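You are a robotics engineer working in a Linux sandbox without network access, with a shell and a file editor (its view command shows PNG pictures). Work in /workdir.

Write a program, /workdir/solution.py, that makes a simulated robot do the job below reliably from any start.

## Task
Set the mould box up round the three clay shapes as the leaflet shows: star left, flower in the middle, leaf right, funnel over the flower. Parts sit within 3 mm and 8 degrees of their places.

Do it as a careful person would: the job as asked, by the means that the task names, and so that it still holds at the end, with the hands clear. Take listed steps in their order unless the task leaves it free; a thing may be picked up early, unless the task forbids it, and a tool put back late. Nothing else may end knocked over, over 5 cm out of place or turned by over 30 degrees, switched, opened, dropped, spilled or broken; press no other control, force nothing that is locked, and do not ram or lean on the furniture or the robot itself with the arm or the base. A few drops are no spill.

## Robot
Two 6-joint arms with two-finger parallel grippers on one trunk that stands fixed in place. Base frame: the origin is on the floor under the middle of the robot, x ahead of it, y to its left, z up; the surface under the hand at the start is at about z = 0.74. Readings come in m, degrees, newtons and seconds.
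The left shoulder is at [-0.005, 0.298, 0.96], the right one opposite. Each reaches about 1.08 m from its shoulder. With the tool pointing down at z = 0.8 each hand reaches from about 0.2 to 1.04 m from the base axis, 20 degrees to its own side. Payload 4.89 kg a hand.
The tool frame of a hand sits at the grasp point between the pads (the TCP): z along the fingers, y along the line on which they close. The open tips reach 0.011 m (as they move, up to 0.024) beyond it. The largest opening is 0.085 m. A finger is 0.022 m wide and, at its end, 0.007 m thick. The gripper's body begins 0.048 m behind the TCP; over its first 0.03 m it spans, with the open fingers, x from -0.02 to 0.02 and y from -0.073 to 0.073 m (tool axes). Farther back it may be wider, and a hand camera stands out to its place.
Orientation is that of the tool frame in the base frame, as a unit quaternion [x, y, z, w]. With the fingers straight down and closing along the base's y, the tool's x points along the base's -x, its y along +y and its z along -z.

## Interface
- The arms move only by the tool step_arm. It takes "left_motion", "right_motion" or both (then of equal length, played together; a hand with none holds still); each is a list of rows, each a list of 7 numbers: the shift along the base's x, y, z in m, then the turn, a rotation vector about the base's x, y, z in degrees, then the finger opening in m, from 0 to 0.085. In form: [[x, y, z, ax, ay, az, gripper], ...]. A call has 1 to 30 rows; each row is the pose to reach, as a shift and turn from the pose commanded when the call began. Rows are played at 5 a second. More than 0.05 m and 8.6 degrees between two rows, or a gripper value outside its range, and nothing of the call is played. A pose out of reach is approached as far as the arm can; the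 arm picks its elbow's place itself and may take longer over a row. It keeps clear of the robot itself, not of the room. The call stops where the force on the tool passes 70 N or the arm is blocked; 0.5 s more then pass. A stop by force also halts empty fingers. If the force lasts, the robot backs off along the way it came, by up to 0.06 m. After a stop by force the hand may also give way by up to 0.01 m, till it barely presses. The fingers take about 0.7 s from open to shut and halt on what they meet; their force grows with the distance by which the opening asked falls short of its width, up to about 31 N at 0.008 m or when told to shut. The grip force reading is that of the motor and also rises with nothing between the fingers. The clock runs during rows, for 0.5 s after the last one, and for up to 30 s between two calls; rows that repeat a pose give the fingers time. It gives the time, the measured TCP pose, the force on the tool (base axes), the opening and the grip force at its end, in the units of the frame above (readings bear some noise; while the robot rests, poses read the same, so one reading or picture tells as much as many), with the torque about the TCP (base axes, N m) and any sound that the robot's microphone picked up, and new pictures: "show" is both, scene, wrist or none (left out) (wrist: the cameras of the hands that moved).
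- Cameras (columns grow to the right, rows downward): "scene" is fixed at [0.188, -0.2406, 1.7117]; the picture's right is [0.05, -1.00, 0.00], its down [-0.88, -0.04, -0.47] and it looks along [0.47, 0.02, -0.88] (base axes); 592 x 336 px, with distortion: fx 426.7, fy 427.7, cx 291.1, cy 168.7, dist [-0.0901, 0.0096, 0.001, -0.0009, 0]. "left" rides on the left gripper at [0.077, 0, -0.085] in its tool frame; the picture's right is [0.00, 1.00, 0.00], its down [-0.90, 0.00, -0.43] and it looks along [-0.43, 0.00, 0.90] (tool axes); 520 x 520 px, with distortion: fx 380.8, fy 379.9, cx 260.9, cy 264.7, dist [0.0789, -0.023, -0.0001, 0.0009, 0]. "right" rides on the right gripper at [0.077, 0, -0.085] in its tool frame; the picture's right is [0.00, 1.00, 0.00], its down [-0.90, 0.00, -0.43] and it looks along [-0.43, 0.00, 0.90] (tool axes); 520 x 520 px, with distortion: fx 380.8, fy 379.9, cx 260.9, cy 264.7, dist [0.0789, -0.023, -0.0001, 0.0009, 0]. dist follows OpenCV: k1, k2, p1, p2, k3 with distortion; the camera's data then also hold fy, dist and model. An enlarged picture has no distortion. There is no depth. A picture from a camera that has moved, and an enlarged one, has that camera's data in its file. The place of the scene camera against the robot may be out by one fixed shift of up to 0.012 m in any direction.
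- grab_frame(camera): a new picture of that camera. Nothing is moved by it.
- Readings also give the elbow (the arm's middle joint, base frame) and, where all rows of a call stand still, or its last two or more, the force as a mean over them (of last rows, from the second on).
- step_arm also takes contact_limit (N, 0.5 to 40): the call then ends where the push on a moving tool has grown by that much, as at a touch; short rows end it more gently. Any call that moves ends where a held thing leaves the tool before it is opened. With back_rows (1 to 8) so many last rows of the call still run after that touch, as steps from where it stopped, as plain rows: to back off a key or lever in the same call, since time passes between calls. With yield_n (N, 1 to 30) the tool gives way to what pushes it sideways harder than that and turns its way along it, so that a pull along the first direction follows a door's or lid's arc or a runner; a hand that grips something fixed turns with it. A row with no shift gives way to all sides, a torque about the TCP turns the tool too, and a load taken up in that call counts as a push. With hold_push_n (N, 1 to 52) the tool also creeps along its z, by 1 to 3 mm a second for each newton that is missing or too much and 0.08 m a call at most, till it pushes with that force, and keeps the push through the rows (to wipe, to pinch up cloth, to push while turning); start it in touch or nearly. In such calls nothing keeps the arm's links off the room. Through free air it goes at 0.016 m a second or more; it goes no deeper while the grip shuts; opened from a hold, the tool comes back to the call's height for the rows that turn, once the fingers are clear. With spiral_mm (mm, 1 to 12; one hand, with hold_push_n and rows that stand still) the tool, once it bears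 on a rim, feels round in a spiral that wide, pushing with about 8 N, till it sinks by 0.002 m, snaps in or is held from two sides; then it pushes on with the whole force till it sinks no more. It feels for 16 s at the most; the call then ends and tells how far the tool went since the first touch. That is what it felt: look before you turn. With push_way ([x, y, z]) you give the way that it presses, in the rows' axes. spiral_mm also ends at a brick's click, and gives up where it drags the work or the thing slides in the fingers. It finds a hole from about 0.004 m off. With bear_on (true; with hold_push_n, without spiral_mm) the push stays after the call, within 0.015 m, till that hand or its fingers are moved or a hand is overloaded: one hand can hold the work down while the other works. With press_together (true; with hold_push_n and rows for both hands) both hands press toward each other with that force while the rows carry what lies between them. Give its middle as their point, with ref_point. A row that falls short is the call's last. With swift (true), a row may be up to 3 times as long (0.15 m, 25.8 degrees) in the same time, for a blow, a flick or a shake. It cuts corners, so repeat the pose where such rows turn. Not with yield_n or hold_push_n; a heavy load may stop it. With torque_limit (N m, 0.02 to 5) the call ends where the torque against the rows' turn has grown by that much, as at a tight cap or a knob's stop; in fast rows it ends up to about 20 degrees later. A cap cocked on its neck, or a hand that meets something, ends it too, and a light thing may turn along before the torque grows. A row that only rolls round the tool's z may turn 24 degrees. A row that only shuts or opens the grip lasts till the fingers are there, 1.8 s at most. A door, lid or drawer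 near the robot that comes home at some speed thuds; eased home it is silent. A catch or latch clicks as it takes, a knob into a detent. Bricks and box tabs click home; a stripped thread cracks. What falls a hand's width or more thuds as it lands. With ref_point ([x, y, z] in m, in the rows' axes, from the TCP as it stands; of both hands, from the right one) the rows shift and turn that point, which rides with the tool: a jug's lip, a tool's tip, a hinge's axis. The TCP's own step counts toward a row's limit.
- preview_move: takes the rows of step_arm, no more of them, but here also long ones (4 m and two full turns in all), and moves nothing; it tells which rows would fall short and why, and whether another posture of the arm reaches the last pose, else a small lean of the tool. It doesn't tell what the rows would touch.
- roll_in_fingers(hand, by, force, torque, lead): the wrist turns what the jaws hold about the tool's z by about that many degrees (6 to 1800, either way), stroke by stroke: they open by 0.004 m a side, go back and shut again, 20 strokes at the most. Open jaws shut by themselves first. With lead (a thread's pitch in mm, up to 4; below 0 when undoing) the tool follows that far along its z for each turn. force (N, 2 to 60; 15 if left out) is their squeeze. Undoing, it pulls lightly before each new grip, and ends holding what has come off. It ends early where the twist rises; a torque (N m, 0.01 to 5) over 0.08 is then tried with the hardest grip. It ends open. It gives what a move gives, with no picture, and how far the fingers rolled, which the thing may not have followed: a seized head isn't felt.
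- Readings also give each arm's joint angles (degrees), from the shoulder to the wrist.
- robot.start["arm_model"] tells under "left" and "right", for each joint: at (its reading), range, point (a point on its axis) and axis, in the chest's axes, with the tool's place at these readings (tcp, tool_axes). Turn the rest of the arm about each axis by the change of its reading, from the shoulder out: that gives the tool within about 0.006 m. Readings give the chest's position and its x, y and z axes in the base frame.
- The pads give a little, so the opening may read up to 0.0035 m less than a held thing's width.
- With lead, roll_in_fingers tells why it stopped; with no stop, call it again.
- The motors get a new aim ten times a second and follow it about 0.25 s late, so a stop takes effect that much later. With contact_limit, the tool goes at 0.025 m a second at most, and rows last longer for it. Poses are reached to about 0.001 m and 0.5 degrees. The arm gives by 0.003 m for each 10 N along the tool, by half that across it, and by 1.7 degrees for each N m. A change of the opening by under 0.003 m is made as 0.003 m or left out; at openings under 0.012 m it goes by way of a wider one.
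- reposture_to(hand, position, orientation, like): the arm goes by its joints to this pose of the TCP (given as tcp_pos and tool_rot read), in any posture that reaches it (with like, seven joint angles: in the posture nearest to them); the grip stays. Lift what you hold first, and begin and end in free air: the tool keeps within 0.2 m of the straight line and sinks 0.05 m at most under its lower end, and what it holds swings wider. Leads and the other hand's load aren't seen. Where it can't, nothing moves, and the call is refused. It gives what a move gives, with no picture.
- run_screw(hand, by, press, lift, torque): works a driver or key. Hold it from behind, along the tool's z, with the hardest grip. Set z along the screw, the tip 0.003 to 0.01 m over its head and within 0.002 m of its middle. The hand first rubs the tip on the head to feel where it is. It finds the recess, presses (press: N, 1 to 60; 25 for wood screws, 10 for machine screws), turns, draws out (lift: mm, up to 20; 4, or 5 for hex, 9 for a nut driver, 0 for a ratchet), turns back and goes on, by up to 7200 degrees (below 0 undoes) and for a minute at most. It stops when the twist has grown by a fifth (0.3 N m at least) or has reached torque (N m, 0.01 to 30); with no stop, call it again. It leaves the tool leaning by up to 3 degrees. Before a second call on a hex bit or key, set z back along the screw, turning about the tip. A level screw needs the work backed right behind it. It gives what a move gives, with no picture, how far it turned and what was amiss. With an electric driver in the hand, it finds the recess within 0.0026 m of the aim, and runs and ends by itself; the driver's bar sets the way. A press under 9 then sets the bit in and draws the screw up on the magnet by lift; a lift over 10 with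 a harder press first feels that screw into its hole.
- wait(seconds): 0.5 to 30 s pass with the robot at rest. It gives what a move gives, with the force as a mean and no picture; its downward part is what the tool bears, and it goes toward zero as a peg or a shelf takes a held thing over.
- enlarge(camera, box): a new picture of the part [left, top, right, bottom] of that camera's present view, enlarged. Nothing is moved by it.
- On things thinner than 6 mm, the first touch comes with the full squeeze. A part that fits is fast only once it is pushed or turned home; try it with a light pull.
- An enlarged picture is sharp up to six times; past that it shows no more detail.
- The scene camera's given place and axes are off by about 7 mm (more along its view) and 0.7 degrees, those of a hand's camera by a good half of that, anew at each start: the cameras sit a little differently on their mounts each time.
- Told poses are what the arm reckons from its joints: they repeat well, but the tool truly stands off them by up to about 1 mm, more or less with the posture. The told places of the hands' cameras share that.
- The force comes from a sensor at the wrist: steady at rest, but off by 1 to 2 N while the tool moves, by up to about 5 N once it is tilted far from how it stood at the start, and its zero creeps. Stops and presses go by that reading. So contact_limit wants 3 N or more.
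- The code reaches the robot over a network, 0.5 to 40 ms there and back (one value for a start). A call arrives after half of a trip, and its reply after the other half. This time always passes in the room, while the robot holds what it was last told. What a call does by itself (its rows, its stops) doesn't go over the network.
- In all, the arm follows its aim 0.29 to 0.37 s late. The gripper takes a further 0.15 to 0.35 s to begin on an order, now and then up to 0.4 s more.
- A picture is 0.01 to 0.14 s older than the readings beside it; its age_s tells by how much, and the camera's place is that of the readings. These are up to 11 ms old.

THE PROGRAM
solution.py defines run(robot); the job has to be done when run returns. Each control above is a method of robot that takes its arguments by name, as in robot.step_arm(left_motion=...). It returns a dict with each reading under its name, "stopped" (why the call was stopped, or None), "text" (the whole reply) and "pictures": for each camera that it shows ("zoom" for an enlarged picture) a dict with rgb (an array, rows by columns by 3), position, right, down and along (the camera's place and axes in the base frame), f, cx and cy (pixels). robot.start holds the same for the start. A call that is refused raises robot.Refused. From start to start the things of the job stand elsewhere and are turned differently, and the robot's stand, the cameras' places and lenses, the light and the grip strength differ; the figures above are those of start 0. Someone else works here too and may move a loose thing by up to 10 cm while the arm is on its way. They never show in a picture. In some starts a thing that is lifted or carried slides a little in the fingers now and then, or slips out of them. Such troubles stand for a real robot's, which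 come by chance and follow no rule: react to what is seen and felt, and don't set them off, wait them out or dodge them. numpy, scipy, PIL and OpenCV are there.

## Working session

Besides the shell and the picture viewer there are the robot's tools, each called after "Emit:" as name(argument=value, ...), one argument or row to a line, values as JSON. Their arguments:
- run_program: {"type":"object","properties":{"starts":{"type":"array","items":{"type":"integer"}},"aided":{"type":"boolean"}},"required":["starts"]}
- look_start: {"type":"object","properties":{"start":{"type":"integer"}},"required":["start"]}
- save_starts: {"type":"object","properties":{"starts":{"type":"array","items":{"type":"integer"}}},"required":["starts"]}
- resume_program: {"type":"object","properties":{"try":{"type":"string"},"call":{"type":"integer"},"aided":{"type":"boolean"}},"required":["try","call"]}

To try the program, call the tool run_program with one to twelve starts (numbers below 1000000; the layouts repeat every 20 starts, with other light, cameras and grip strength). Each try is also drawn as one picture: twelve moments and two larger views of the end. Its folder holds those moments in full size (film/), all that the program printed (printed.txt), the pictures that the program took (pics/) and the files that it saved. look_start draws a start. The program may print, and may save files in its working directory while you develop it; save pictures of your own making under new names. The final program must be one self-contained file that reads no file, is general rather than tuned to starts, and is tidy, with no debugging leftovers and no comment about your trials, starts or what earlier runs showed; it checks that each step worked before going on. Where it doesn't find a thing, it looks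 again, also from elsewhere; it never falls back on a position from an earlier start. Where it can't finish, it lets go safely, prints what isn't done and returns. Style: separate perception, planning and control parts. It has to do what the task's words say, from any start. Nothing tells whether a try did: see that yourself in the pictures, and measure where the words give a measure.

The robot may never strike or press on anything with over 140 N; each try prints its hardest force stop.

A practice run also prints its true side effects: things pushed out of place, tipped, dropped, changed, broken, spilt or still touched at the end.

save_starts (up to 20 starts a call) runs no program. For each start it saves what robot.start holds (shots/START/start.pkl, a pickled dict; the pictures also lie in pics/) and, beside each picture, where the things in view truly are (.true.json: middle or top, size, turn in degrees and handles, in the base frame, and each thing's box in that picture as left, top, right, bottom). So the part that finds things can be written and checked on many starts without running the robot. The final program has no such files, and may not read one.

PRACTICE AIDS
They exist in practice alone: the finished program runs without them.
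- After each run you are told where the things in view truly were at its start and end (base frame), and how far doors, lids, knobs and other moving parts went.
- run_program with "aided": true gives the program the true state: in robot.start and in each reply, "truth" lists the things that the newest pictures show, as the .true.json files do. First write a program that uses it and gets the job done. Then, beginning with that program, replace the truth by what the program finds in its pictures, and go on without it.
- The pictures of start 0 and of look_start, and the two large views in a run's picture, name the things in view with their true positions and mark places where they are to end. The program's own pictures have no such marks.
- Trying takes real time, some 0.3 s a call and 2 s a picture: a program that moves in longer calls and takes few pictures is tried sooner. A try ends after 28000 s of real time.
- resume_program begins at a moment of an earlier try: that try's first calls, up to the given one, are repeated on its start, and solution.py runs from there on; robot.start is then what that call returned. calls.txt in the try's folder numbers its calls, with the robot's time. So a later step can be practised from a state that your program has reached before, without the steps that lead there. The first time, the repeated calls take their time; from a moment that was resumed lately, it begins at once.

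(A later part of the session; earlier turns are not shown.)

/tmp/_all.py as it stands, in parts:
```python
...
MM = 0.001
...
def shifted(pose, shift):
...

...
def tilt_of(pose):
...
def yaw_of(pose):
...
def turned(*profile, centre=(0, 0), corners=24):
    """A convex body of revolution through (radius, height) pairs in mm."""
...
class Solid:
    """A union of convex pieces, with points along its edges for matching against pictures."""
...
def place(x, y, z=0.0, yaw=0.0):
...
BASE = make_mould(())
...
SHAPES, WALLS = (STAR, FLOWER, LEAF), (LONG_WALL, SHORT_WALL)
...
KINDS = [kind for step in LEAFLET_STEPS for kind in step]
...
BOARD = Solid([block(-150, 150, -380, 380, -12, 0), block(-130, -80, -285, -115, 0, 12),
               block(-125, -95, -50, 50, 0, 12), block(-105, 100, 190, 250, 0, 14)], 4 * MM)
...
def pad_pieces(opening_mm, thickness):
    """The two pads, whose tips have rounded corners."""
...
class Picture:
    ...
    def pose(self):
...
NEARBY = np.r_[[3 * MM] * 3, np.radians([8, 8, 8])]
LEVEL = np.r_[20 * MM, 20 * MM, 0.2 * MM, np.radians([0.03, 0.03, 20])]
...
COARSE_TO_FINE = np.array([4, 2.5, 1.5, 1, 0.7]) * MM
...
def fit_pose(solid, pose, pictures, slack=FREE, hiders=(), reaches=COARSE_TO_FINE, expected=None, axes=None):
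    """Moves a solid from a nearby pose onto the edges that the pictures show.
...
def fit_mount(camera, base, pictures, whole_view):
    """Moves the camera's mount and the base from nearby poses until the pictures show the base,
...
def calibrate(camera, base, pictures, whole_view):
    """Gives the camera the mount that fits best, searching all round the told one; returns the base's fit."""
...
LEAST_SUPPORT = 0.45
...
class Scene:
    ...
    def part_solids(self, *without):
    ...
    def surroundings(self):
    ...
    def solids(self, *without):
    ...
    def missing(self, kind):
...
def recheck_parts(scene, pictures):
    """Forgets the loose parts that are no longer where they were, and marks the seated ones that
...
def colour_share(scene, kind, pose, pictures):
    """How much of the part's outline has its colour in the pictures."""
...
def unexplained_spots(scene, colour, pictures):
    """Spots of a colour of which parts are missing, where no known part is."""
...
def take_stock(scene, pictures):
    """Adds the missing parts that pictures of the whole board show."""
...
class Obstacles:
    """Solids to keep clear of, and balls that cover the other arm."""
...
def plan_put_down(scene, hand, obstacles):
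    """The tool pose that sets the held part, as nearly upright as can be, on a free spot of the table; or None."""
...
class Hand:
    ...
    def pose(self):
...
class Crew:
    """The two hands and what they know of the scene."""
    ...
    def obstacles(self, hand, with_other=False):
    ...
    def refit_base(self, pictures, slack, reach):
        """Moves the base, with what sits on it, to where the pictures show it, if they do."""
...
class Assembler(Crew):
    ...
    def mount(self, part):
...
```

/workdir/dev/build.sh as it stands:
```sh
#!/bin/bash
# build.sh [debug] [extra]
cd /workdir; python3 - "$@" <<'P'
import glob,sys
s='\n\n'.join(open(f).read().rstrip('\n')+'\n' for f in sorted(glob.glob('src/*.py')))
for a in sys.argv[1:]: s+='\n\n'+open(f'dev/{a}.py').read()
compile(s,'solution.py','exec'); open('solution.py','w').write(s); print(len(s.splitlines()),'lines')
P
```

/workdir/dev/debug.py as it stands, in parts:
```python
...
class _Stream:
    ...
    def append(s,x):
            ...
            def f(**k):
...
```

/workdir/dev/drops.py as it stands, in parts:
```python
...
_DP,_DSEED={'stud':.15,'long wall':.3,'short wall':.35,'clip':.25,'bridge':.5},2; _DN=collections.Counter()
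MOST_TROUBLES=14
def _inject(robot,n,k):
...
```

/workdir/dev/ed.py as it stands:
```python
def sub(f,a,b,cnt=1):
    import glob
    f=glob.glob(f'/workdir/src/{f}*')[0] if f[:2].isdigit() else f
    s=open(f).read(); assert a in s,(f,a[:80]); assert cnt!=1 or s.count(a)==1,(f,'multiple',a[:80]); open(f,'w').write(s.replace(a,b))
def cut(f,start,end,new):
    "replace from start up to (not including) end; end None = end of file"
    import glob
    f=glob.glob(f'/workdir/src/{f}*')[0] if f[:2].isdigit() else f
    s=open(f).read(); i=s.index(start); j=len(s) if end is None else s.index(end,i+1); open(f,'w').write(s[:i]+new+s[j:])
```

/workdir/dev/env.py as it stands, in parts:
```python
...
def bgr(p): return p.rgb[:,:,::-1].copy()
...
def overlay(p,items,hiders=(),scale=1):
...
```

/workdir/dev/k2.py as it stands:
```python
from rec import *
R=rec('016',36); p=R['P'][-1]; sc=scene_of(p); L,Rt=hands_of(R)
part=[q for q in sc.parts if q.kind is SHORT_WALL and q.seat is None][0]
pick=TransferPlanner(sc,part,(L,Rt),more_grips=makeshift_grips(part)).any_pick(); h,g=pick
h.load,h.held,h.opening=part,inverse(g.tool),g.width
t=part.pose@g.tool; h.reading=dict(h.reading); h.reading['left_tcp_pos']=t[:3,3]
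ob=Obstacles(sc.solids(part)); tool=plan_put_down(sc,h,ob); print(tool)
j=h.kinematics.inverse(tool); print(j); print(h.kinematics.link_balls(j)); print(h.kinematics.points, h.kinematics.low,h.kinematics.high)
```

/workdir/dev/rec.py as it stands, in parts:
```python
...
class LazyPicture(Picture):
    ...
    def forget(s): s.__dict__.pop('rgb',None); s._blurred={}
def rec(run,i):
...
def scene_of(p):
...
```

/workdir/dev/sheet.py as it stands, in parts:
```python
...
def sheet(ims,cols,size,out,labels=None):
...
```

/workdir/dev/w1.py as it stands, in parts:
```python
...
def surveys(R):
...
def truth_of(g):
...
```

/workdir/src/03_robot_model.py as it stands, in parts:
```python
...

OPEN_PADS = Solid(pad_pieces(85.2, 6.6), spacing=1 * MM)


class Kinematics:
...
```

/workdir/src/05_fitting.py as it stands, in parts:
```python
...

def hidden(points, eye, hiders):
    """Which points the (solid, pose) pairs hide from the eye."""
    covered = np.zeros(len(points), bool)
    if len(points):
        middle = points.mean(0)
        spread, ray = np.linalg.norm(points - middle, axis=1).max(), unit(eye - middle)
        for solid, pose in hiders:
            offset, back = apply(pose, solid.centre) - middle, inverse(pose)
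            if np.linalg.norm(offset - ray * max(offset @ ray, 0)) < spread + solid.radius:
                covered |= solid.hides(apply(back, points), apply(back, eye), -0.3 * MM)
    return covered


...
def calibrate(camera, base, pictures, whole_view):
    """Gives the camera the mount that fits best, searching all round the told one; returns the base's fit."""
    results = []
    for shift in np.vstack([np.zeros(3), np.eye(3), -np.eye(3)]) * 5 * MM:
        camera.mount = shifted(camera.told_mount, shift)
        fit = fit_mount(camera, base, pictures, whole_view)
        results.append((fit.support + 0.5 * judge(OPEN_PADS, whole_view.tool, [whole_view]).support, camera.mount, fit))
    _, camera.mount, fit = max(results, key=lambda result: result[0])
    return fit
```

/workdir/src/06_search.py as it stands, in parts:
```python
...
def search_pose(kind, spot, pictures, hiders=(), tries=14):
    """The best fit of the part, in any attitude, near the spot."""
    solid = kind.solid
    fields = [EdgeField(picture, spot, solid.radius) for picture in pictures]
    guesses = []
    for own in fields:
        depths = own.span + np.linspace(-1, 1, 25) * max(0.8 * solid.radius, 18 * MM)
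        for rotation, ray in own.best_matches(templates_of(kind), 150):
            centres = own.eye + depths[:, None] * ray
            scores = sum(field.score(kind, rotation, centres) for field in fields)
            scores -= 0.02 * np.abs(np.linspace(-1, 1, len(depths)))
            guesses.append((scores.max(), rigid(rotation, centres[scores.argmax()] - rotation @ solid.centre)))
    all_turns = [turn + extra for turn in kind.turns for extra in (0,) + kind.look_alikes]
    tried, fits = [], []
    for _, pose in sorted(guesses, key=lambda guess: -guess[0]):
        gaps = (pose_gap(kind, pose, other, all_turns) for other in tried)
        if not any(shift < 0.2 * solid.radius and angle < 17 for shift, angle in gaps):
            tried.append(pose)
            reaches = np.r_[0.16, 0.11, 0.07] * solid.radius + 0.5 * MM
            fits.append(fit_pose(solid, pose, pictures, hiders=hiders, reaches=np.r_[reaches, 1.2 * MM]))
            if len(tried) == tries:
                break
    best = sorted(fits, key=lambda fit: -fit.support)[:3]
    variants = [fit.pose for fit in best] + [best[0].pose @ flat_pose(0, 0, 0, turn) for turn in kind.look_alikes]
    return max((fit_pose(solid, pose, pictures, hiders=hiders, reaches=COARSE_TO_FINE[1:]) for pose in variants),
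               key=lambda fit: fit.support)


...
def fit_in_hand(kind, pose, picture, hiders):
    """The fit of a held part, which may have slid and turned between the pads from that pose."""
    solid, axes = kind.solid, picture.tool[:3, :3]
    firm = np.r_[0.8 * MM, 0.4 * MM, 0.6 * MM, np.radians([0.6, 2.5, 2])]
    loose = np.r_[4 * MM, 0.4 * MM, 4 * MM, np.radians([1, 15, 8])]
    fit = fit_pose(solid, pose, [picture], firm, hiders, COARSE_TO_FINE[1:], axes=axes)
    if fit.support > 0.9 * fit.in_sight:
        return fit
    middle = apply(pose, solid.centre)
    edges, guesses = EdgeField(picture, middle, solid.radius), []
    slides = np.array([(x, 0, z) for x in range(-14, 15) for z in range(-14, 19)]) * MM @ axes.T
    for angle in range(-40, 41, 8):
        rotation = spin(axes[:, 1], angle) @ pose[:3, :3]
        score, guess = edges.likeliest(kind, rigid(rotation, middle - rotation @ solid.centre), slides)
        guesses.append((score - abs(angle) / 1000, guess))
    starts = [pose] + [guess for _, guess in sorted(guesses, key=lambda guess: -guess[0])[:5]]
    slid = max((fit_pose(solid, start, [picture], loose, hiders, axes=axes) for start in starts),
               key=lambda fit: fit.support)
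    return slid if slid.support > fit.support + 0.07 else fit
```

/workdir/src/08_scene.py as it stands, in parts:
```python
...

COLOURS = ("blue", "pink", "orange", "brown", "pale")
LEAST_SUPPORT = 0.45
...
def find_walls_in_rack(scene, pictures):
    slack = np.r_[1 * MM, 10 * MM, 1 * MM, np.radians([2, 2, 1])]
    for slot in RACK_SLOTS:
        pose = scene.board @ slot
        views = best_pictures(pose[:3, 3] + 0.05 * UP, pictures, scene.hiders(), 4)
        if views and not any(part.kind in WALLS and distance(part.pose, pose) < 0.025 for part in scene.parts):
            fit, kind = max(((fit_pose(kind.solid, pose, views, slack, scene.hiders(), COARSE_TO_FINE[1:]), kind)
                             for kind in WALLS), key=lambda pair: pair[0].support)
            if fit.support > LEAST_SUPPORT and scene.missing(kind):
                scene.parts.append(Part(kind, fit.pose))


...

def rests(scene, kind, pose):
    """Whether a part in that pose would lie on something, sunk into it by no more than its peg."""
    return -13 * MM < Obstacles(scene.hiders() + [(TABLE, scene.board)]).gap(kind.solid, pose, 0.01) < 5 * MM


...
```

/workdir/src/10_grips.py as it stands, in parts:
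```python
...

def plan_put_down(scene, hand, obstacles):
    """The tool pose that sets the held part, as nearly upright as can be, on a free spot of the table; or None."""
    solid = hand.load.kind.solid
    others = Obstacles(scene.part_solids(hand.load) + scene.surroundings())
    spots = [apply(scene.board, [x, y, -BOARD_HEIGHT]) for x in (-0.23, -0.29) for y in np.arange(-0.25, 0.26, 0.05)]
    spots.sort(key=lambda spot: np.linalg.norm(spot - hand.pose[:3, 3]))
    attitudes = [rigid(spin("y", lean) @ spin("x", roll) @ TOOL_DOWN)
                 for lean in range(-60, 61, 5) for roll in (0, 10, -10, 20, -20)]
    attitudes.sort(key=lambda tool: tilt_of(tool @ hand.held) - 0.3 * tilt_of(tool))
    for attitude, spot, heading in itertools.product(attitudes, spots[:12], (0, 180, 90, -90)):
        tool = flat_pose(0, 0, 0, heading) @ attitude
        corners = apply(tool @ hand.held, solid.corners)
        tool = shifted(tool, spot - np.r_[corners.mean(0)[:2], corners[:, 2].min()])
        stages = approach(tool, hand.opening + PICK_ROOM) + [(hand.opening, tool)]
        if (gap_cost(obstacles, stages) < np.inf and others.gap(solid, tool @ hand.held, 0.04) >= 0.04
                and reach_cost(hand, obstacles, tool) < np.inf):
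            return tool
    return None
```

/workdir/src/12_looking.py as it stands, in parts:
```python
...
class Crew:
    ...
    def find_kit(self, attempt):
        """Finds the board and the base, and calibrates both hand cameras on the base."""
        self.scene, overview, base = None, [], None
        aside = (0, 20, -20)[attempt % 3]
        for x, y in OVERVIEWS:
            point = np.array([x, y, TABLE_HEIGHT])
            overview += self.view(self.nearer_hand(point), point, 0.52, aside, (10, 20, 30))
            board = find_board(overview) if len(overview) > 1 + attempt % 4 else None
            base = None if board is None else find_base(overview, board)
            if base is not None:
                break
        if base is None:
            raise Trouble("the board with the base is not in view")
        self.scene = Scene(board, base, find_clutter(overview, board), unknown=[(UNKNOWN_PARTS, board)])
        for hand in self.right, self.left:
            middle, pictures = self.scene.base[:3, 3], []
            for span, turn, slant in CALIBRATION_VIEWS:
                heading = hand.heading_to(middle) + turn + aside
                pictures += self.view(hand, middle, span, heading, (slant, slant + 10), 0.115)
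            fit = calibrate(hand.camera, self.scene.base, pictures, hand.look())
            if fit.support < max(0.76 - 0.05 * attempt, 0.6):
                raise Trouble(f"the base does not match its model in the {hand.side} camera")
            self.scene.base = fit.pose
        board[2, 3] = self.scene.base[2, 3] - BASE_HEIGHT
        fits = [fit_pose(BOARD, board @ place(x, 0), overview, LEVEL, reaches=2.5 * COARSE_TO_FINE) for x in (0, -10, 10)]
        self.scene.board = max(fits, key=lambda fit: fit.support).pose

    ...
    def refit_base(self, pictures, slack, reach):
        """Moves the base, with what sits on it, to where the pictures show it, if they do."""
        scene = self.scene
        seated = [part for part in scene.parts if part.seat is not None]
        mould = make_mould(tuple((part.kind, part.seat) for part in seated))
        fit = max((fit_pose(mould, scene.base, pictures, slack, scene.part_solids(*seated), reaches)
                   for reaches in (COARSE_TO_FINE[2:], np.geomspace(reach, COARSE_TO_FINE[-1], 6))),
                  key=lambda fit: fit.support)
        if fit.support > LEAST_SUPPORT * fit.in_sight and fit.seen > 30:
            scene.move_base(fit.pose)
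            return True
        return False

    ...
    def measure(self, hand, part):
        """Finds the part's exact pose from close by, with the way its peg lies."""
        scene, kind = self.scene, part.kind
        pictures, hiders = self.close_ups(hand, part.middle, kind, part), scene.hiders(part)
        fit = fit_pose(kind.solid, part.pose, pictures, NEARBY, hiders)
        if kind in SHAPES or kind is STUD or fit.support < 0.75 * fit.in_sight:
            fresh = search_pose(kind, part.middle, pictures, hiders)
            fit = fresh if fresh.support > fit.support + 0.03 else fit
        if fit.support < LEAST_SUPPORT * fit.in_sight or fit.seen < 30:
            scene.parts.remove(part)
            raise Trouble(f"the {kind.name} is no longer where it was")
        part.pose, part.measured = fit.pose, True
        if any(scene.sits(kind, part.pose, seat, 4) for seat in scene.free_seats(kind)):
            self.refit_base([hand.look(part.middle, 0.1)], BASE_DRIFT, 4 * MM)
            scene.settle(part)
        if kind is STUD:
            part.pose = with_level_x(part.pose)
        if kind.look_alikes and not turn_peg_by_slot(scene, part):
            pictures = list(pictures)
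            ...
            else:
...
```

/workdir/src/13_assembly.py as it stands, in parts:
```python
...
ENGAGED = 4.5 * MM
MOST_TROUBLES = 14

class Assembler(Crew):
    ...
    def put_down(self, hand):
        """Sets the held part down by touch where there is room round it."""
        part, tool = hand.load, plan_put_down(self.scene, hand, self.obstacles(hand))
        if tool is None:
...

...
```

```bash
cd /workdir/dev; python3 - <<'P'
from ed import *
sub('03','''OPEN_PADS = Solid(pad_pieces(85.2, 6.6), spacing=1 * MM)
''','''OPEN_PADS = Solid(pad_pieces(85.2, 6.6), spacing=1 * MM)
TRUNK = Solid([turned((200, 600), (200, 1050), corners=12)], spacing=100 * MM)     # with room to spare
''')
sub('10','''def plan_put_down(scene, hand, obstacles):''','''def plan_put_down(scene, hand):''')
sub('10','''    others = Obstacles(scene.part_solids(hand.load) + scene.surroundings())
''','''    obstacles = Obstacles(scene.solids(hand.load) + [(TRUNK, np.eye(4))])
    others = Obstacles(scene.part_solids(hand.load) + scene.surroundings())
''')
sub('13','plan_put_down(self.scene, hand, self.obstacles(hand))','plan_put_down(self.scene, hand)')
sub('13','MOST_TROUBLES = 14','MOST_TROUBLES = 20')
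sub('08','''            if fit.support > LEAST_SUPPORT and scene.missing(kind):
''','''            if fit.support > LEAST_SUPPORT and colour_share(scene, kind, fit.pose, views) > 0.6 and scene.missing(kind):
''')
sub('08','''def rests(scene, kind, pose):''','''def is_credible(scene, kind, fit, pictures):
    """Whether the pictures bear the fit out: by its edges, and where these are weak, by its colour too."""
    if fit.seen < 30 or fit.support < LEAST_SUPPORT * fit.in_sight:
        return False
    return fit.support > 0.7 * fit.in_sight or colour_share(scene, kind, fit.pose, pictures) > 0.25


def rests(scene, kind, pose):''')
sub('12','''            fit = fresh if fresh.support > fit.support + 0.03 else fit
        if fit.support < LEAST_SUPPORT * fit.in_sight or fit.seen < 30:
''','''            fit = fresh if fresh.support > fit.support + 0.03 else fit
        if not is_credible(scene, kind, fit, pictures):
''')
sub('08','COLOURS = ("blue", "pink", "orange", "brown", "pale")','COLOURS = ("pink", "orange", "brown", "pale", "blue")')
P
sed -i 's/tool=plan_put_down(sc,h,ob)/tool=plan_put_down(sc,h)/' k2.py; timeout 200 python3 k2.py; grep -n "plan_put_down" *.py
cat > w4.py <<'P'
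# replay of the stock-taking in every later survey
from w1 import *
def job(f):
    run,i=f.split('/')[-1].split('_start'); R=rec(run,i); out=[]
    for n,g in enumerate(surveys(R)):
        if n==0 and len(sys.argv)<2: continue
        g=g[:9]; sc=scene_of(g[-1]); T=truth_of(g)
        c=Crew.__new__(Crew); c.scene=sc; c.refit_base(g,LEVEL,8*MM)
        recheck_parts(sc,g); old=list(sc.parts); take_stock(sc,g)
        def ok(q): return any(all(w in t['name'] for w in q.kind.name.split()) and np.linalg.norm(q.middle-t['centre'])<.008 for t in T)
        out.append((run,i,g[0].n,'new',[(q.kind.name,ok(q)) for q in sc.parts if q not in old][:5],'stale',[q.kind.name for q in old if not ok(q)],'missing',[k.name for k in KINDS if sc.missing(k)]))
        for p in g: p.forget()
    return out
if __name__=='__main__':
    fs=sorted(glob.glob('/workdir/runs/01[56]_start*'))
    with mp.Pool(2,maxtasksperchild=1) as pool: res=sum(pool.map(job,fs,1),[])
    print(len(res))
    for r in res:
        if r[6] or r[8] or any(not o or 'wall' in n for n,o in r[4]): print(*r)
P
timeout 550 python3 w4.py
```

```text
[[-0.    -0.94   0.342  0.434]
 [-0.5   -0.296 -0.814  0.165]
 [ 0.866 -0.171 -0.47   0.795]
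 [ 0.     0.     0.     1.   ]]
[-15.61   46.594 154.484 214.295  28.857  93.842]
[[0.359 0.496 1.252]
 [0.332 0.489 1.179]
 [0.305 0.481 1.106]
 [0.278 0.473 1.032]
 [0.251 0.466 0.959]
 [0.223 0.458 0.886]
 [0.258 0.336 0.886]
 [0.386 0.281 0.862]
 [0.406 0.232 0.834]]
[[0.06  0.42  0.96 ]
 [0.042 0.283 0.96 ]
 [0.178 0.397 1.368]
 [0.556 0.347 1.277]
 [0.539 0.221 1.277]
 [0.638 0.207 1.177]] [-166.  -91.   12.  -62.   18. -171.] [166. 108. 160. 269. 162. 171.]
k2.py:7:ob=Obstacles(sc.solids(part)); tool=plan_put_down(sc,h); print(tool)
q4.py:8:            h,g=pk; h.load=part; h.held=inverse(g.tool); h.opening=g.width; t=plan_put_down(sc,h,Obstacles(sc.solids(part)))
132
015 22 24 new [('stud', True)] stale ['flower'] missing []
015 22 36 new [('stud', True)] stale ['flower'] missing []
015 22 50 new [] stale ['flower', 'stud'] missing []
015 22 62 new [('stud', True), ('stud', True)] stale ['flower'] missing []
015 22 74 new [] stale ['flower'] missing []
015 22 86 new [] stale ['flower'] missing []
015 22 160 new [('long wall', True)] stale [] missing []
015 23 61 new [('leaf', True)] stale ['stud'] missing []
015 25 112 new [] stale ['long wall'] missing []
015 25 124 new [] stale ['long wall'] missing ['long wall']
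015 25 136 new [('long wall', True)] stale [] missing ['long wall']
015 35 57 new [] stale [] missing ['stud']
015 35 110 new [] stale [] missing ['leaf']
016 36 109 new [('long wall', True)] stale [] missing []
016 36 200 new [('short wall', True)] stale [] missing []
016 36 220 new [] stale ['short wall'] missing []
016 36 231 new [] stale ['short wall'] missing []
016 36 242 new [('short wall', True)] stale [] missing []
016 36 262 new [] stale ['short wall'] missing []
016 36 273 new [('short wall', True)] stale [] missing []
016 36 294 new [('short wall', True)] stale [] missing []
016 36 314 new [('short wall', True)] stale [] missing []
016 37 87 new [('long wall', True)] stale [] missing []
016 37 119 new [('short wall', False)] stale [] missing []
016 38 87 new [('long wall', True)] stale [] missing []
016 39 108 new [('short wall', True)] stale [] missing []
016 42 24 new [('stud', True)] stale ['flower'] missing []
016 43 71 new [('long wall', True)] stale [] missing []
016 43 98 new [('long wall', True)] stale [] missing []
016 43 119 new [('short wall', True)] stale [] missing []
```

```bash
cd /workdir/dev; cat > w5.py <<'P'
from w1 import *
ims=[];lab=[]
for run,i,n0,ks in (('015',25,112,(0,1,2)),('015',25,124,(0,1,2)),('015',25,136,(0,1,2)),('016',37,119,(0,1,2))):
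    R=rec(run,i); g=R['P'][n0:n0+9]; sc=scene_of(g[-1]); recheck_parts(sc,g); take_stock(sc,g)
    print(i,n0,[(q.kind.name,(q.middle*1e3).round(),round(tilt_of(q.pose))) for q in sc.parts if q.kind in WALLS and q.seat is None],[(t['name'],t['centre'],t['tilt']) for t in truth_of(g) if 'wall' in t['name']], unexplained_spots(sc,'blue',g))
    for k in ks: ims.append(overlay(g[k],[(q.kind.solid,q.pose) for q in sc.parts if q.kind in WALLS])); lab.append(f'{i} p{g[k].n}')
sheet(ims,6,330,'a.png',lab)
P
timeout 300 python3 w5.py
```

```text
25 112 [('long wall', array([533., 191., 780.]), 0), ('short wall', array([588., 190., 779.]), 0), ('long wall', array([643., 190., 779.]), 0), ('short wall', array([699., 190., 779.]), 0)] [('long blue wall', [0.533, 0.199, 0.781], 0), ('long blue wall', [0.643, 0.19, 0.781], 0), ('short blue wall', [0.698, 0.19, 0.781], 0), ('short blue wall', [0.588, 0.19, 0.781], 0)] []
25 124 [('long wall', array([533., 191., 780.]), 0), ('short wall', array([588., 190., 779.]), 0), ('short wall', array([699., 190., 779.]), 0)] [('long blue wall', [0.533, 0.199, 0.781], 0), ('long blue wall', [0.618, 0.167, 0.769], 90), ('short blue wall', [0.698, 0.19, 0.781], 0), ('short blue wall', [0.588, 0.19, 0.781], 0)] [array([0.621, 0.168, 0.759]), array([0.233, 0.04 , 0.758]), array([0.725, 0.494, 0.758]), array([0.55 , 0.501, 0.756]), array([ 0.229, -0.175,  0.757]), array([ 0.472, -0.622,  0.758])]
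25 136 [('short wall', array([588., 190., 779.]), 0), ('short wall', array([699., 190., 779.]), 0), ('long wall', array([618., 166., 768.]), 91)] [('long blue wall', [0.546, 0.177, 0.792], 0), ('long blue wall', [0.618, 0.167, 0.769], 90), ('short blue wall', [0.698, 0.19, 0.781], 0), ('short blue wall', [0.588, 0.19, 0.781], 0)] [array([0.551, 0.179, 0.765]), array([ 0.745, -0.578,  0.75 ]), array([ 0.743, -0.564,  0.76 ]), array([ 0.474, -0.46 ,  0.751]), array([ 0.742, -0.55 ,  0.77 ]), array([0.584, 0.144, 0.76 ])]
37 119 [('short wall', array([798., 139., 780.]), 0), ('short wall', array([688., 137., 780.]), 1)] [('long blue wall', [0.769, -0.08, 0.788], 0), ('long blue wall', [0.688, -0.08, 0.788], 0), ('short blue wall', [0.798, 0.14, 0.781], 0), ('short blue wall', [0.688, 0.126, 0.781], 0)] []
```

View /workdir/dev/a.png

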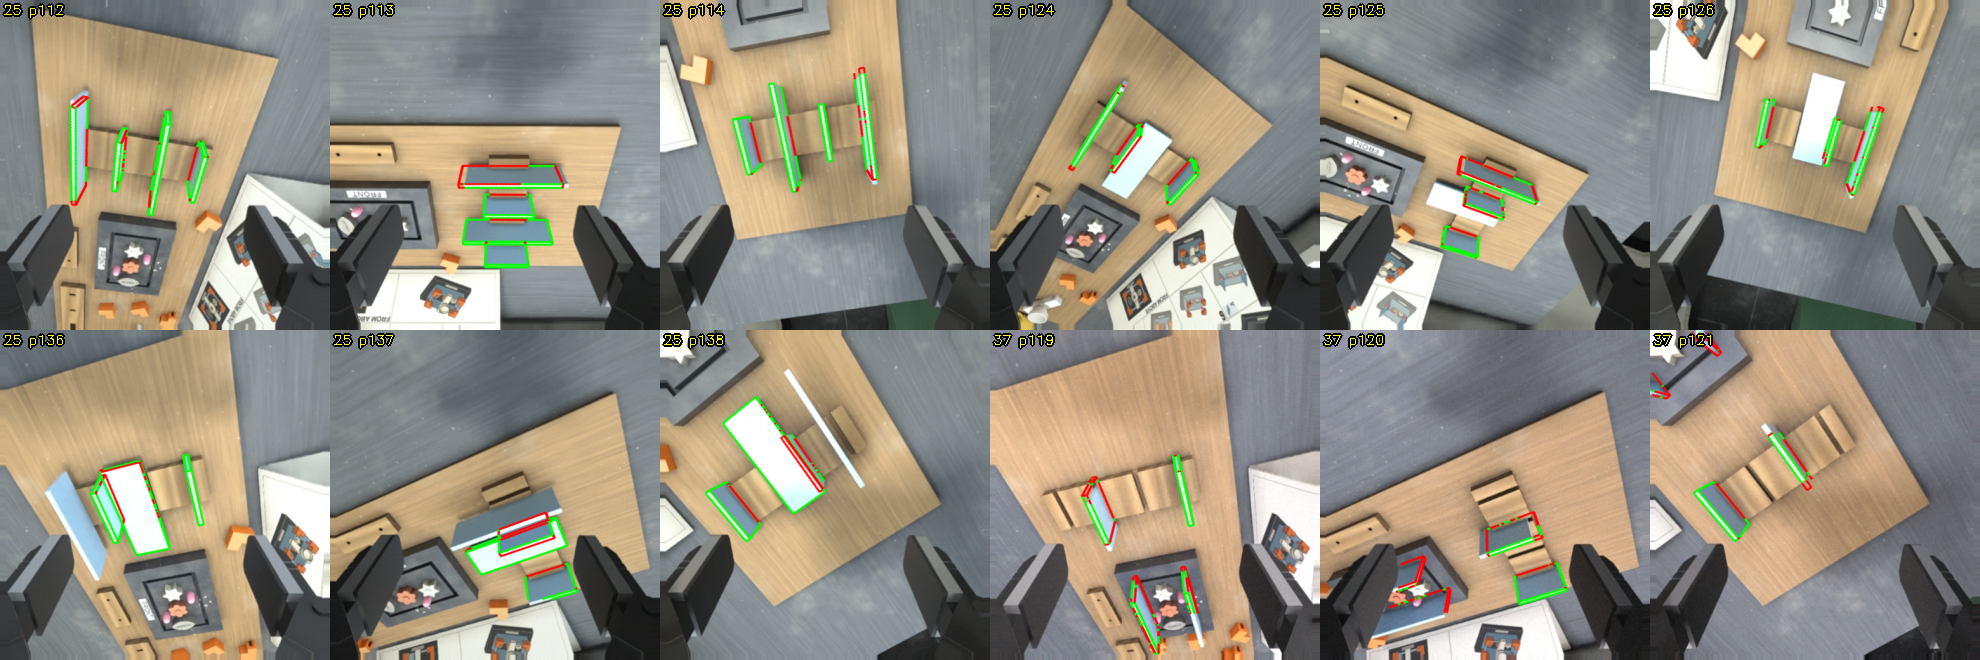

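```bash
cd /workdir/dev; python3 - <<'P'
from ed import *
sub('12','''        fit = fit_pose(kind.solid, part.pose, pictures, NEARBY, hiders)
''','''        slides = (0, -7, 7, -14, 14) if kind in WALLS else (0,)
        fit = best_of(fit_pose(kind.solid, part.pose @ place(x, 0), pictures, NEARBY, hiders) for x in slides)
''')
sub('05','''def hidden(points, eye, hiders):''','''def best_of(fits):
    return max(fits, key=lambda fit: fit.support)


def hidden(points, eye, hiders):''')
sub('06','''    return max((fit_pose(solid, pose, pictures, hiders=hiders, reaches=COARSE_TO_FINE[1:]) for pose in variants),
               key=lambda fit: fit.support)''','''    return best_of(fit_pose(solid, pose, pictures, hiders=hiders, reaches=COARSE_TO_FINE[1:]) for pose in variants)''')
sub('06','''    slid = max((fit_pose(solid, start, [picture], loose, hiders, axes=axes) for start in starts),
               key=lambda fit: fit.support)''','''    slid = best_of(fit_pose(solid, start, [picture], loose, hiders, axes=axes) for start in starts)''')
sub('12','''        fits = [fit_pose(BOARD, board @ place(x, 0), overview, LEVEL, reaches=2.5 * COARSE_TO_FINE) for x in (0, -10, 10)]
        self.scene.board = max(fits, key=lambda fit: fit.support).pose''','''        self.scene.board = best_of(fit_pose(BOARD, board @ place(x, 0), overview, LEVEL, reaches=2.5 * COARSE_TO_FINE)
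                                   for x in (0, -10, 10)).pose''')
sub('12','''        fit = max((fit_pose(mould, scene.base, pictures, slack, scene.part_solids(*seated), reaches)
                   for reaches in (COARSE_TO_FINE[2:], np.geomspace(reach, COARSE_TO_FINE[-1], 6))),
                  key=lambda fit: fit.support)''','''        fit = best_of(fit_pose(mould, scene.base, pictures, slack, scene.part_solids(*seated), reaches)
                      for reaches in (COARSE_TO_FINE[2:], np.geomspace(reach, COARSE_TO_FINE[-1], 6)))''')
P
cat c4.py; head -8 ../runs/016_start37/log.txt | cut -c1-200
python3 - <<'P'
from rec import *
R=rec('016',37)
ims=[];lab=[]
for p in R['P'][:8]:
    ims.append(overlay(p,[(BASE,p.o['scene']['base'])]) if p.o['scene'] else bgr(p)); lab.append(f"p{p.n} {p.o['side']} {p.o['where']}")
    print(p.n,p.o['scene'] and (p.o['scene']['base'][:3,3],yaw_of(p.o['scene']['base'])),[(t['centre'],t['yaw']) for t in p.o['truth'] if 'base' in t['name']])
sheet(ims,4,420,'a.png',lab)
P
```

```text
from rec import *
for a in sys.argv[1:]:
    run,i=a.split(':'); R=rec(run,i); P=[p for p in R['P'] if p.o['where']=='find_kit' and p.o['scene']]
    for k in (0,5):
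        Q=P[k:k+5]; c=Q[0].camera; old=c.mount.copy(); out=[]
        for shift in np.vstack([np.zeros(3), np.eye(3), -np.eye(3)]) * 5 * MM:
            c.mount=shifted(c.told_mount,shift); f=fit_mount(c,Q[0].o['scene']['base'],Q[:4],Q[4]); out.append((f.support,judge(OPEN_PADS,Q[4].tool,[Q[4]]).support,c.mount))
        b=max(out,key=lambda o:o[0]+.5*o[1])
        print(i,Q[0].o['side'][0],' '.join(f'{o[0]:.2f}/{o[1]:.2f}' for o in out),((b[2]-c.told_mount)[:3,3]*1e3).round(1),turn_between(c.told_mount,b[2]).round(2),'d',((b[2]-old)[:3,3]*1e3).round(1))
[31s cpu3] TROUBLE in find_kit the base does not match its model in the right camera
[100s cpu9]    fit 0 board pics [7, 8, 9] sup 0.78/1.00 n1807 d [-1.8  0.1 -0.2] [0.  0.  0.6]
[100s cpu9]    fit 1 board pics [7, 8, 9] sup 0.38/1.00 n1806 d [ 3.6 -0.  -0.1] [0.  0.  0.6]
[100s cpu9]    fit 2 board pics [7, 8, 9] sup 0.24/1.00 n1797 d [ 1.9 -0.2 -0.1] [0.  0.  0.4]
[100s cpu9] kit base [727.6 -80.3 773.1] t0.0 y-0.1 board [717.2 -80.9 750.9] t0.0 y-0.1
[142s cpu10]    fit 3 base pics [20, 21, 22, 23, 24, 25, 26, 27, 28] sup 0.82/1.00 n6817 d [-0.2 -0.5  0.3] [-0.   0.   0.1]
[142s cpu10]    fit 4 base pics [20, 21, 22, 23, 24, 25, 26, 27, 28] sup 0.82/1.00 n6816 d [-0.2 -0.5  0.3] [-0.   0.   0.1]
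[142s cpu10]    fit 5 long wall pics [22, 20, 21] sup 0.90/1.00 n718 d [-0.2  0.3 -0.3] [ 0.   0.2 -0.1]
0 None []
1 None [([0.728, -0.08, 0.763], -90.0)]
2 (array([ 0.73 , -0.096,  0.774]), 0.0) [([0.728, -0.08, 0.763], -90.0)]
3 (array([ 0.73 , -0.096,  0.774]), 0.0) [([0.728, -0.08, 0.763], -90.0)]
4 (array([ 0.73 , -0.096,  0.774]), 0.0) [([0.728, -0.08, 0.763], -90.0)]
5 (array([ 0.73 , -0.096,  0.774]), 0.0) [([0.728, -0.08, 0.763], -90.0)]
6 (array([ 0.73 , -0.096,  0.774]), 0.0) [([0.728, -0.08, 0.763], -90.0)]
7 None []
```

View /workdir/dev/a.png

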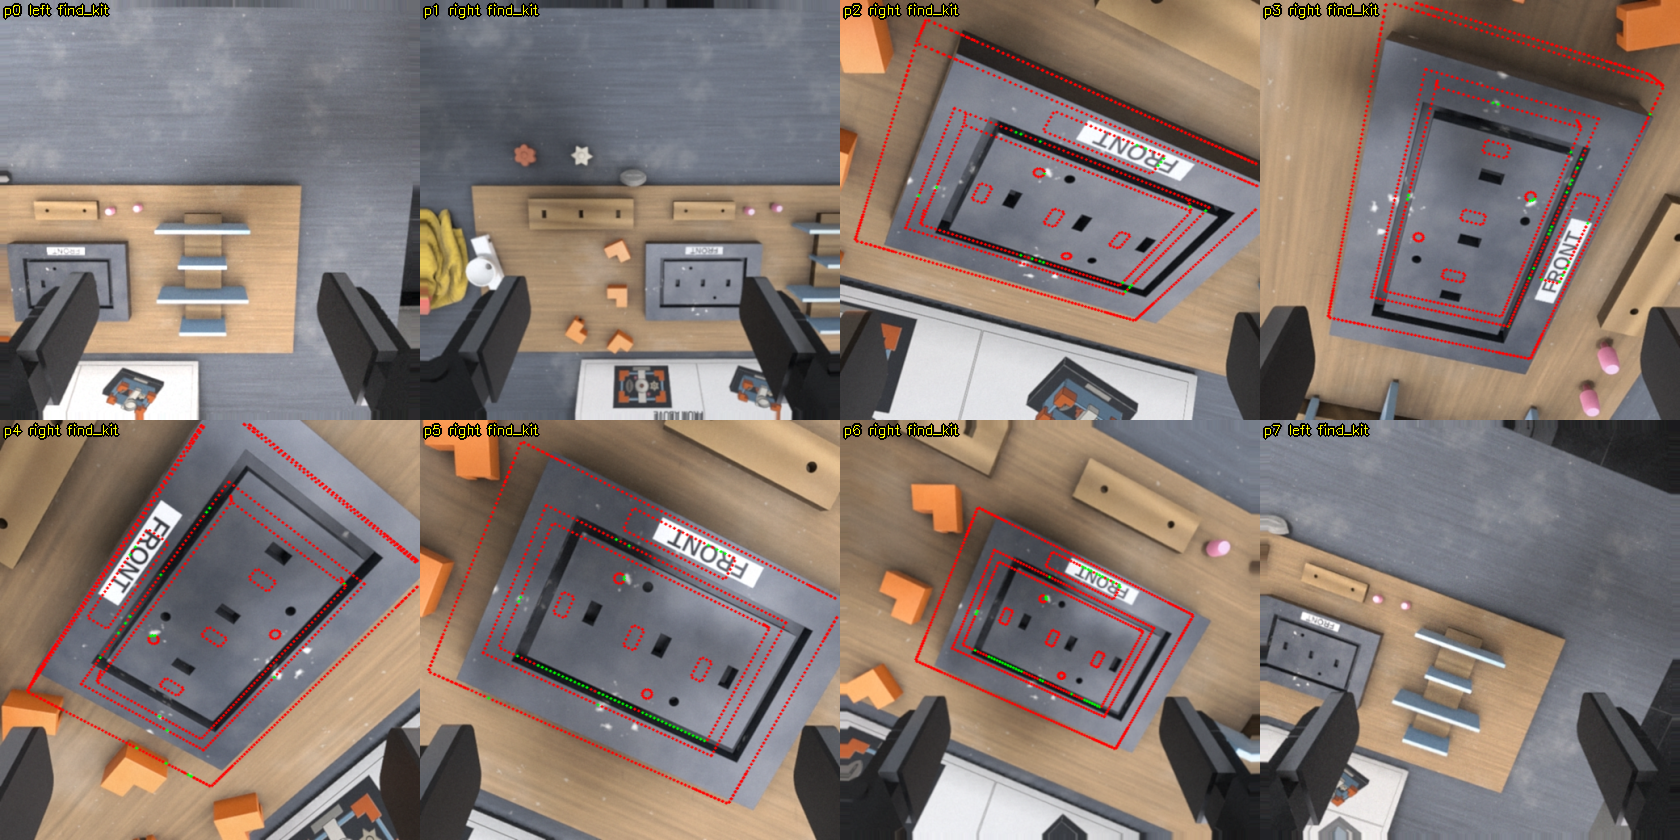

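```bash
cd /workdir/dev; python3 - <<'P'
from ed import *
sub('05','''    """Gives the camera the mount that fits best, searching all round the told one; returns the base's fit."""
    results = []
    for shift in np.vstack([np.zeros(3), np.eye(3), -np.eye(3)]) * 5 * MM:
        camera.mount = shifted(camera.told_mount, shift)
        fit = fit_mount(camera, base, pictures, whole_view)
''','''    """Gives the camera the mount that fits best, searching all round the told mount and the base's
    rough pose; returns the base's fit."""
    results, shifts = [], np.diag([5, 5, 5, 12, 12, 0]) * MM
    for shift in np.vstack([shifts, -shifts[:5]]):
        camera.mount = shifted(camera.told_mount, shift[:3])
        fit = fit_mount(camera, shifted(base, shift[3:]), pictures, whole_view)
''')
P
cat > c5.py <<'P'
from rec import *
for a in sys.argv[1:]:
    run,i=a.split(':'); R=rec(run,i); P=[p for p in R['P'] if p.o['where']=='find_kit' and p.o['scene']]
    Q=P[:5]; c=Q[0].camera; old=c.mount.copy(); t=time.time()
    f=calibrate(c,Q[0].o['scene']['base'],Q[:4],Q[4])
    print(i,round(f.support,2),f.pose[:3,3],'d',((c.mount-old)[:3,3]*1e3).round(1),round(time.time()-t,1))
P
timeout 300 python3 c5.py 016:37 016:36 016:38 014:19 014:20 013:3 013:14
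sed -i "s/^_DP,_DSEED=.*; _DN/_DP,_DSEED={'stud':.1,'long wall':.45,'short wall':.45,'clip':.15,'bridge':.4},3; _DN/; s/^MOST_TROUBLES=14$//" drops.py; head -3 drops.py; cd ..; dev/build.sh debug drops
```

```text
37 0.88 [ 0.728 -0.08   0.774] d [0.  0.1 0.1] 3.3
36 0.91 [ 0.678 -0.03   0.774] d [0. 0. 0.] 3.3
38 0.95 [ 0.629 -0.08   0.774] d [0. 0. 0.] 3.4
19 0.92 [ 0.728 -0.03   0.775] d [0. 0. 0.] 3.4
20 0.88 [ 0.677 -0.129  0.774] d [0. 0. 0.] 3.3
3 0.91 [0.628 0.02  0.774] d [-0. -0.  0.] 3.4
14 0.92 [0.678 0.02  0.774] d [0. 0. 0.] 3.3
# ---- development only: lets go of carried parts at random, to practise the recovery
_DP,_DSEED={'stud':.1,'long wall':.45,'short wall':.45,'clip':.15,'bridge':.4},3; _DN=collections.Counter()

2300 lines
```

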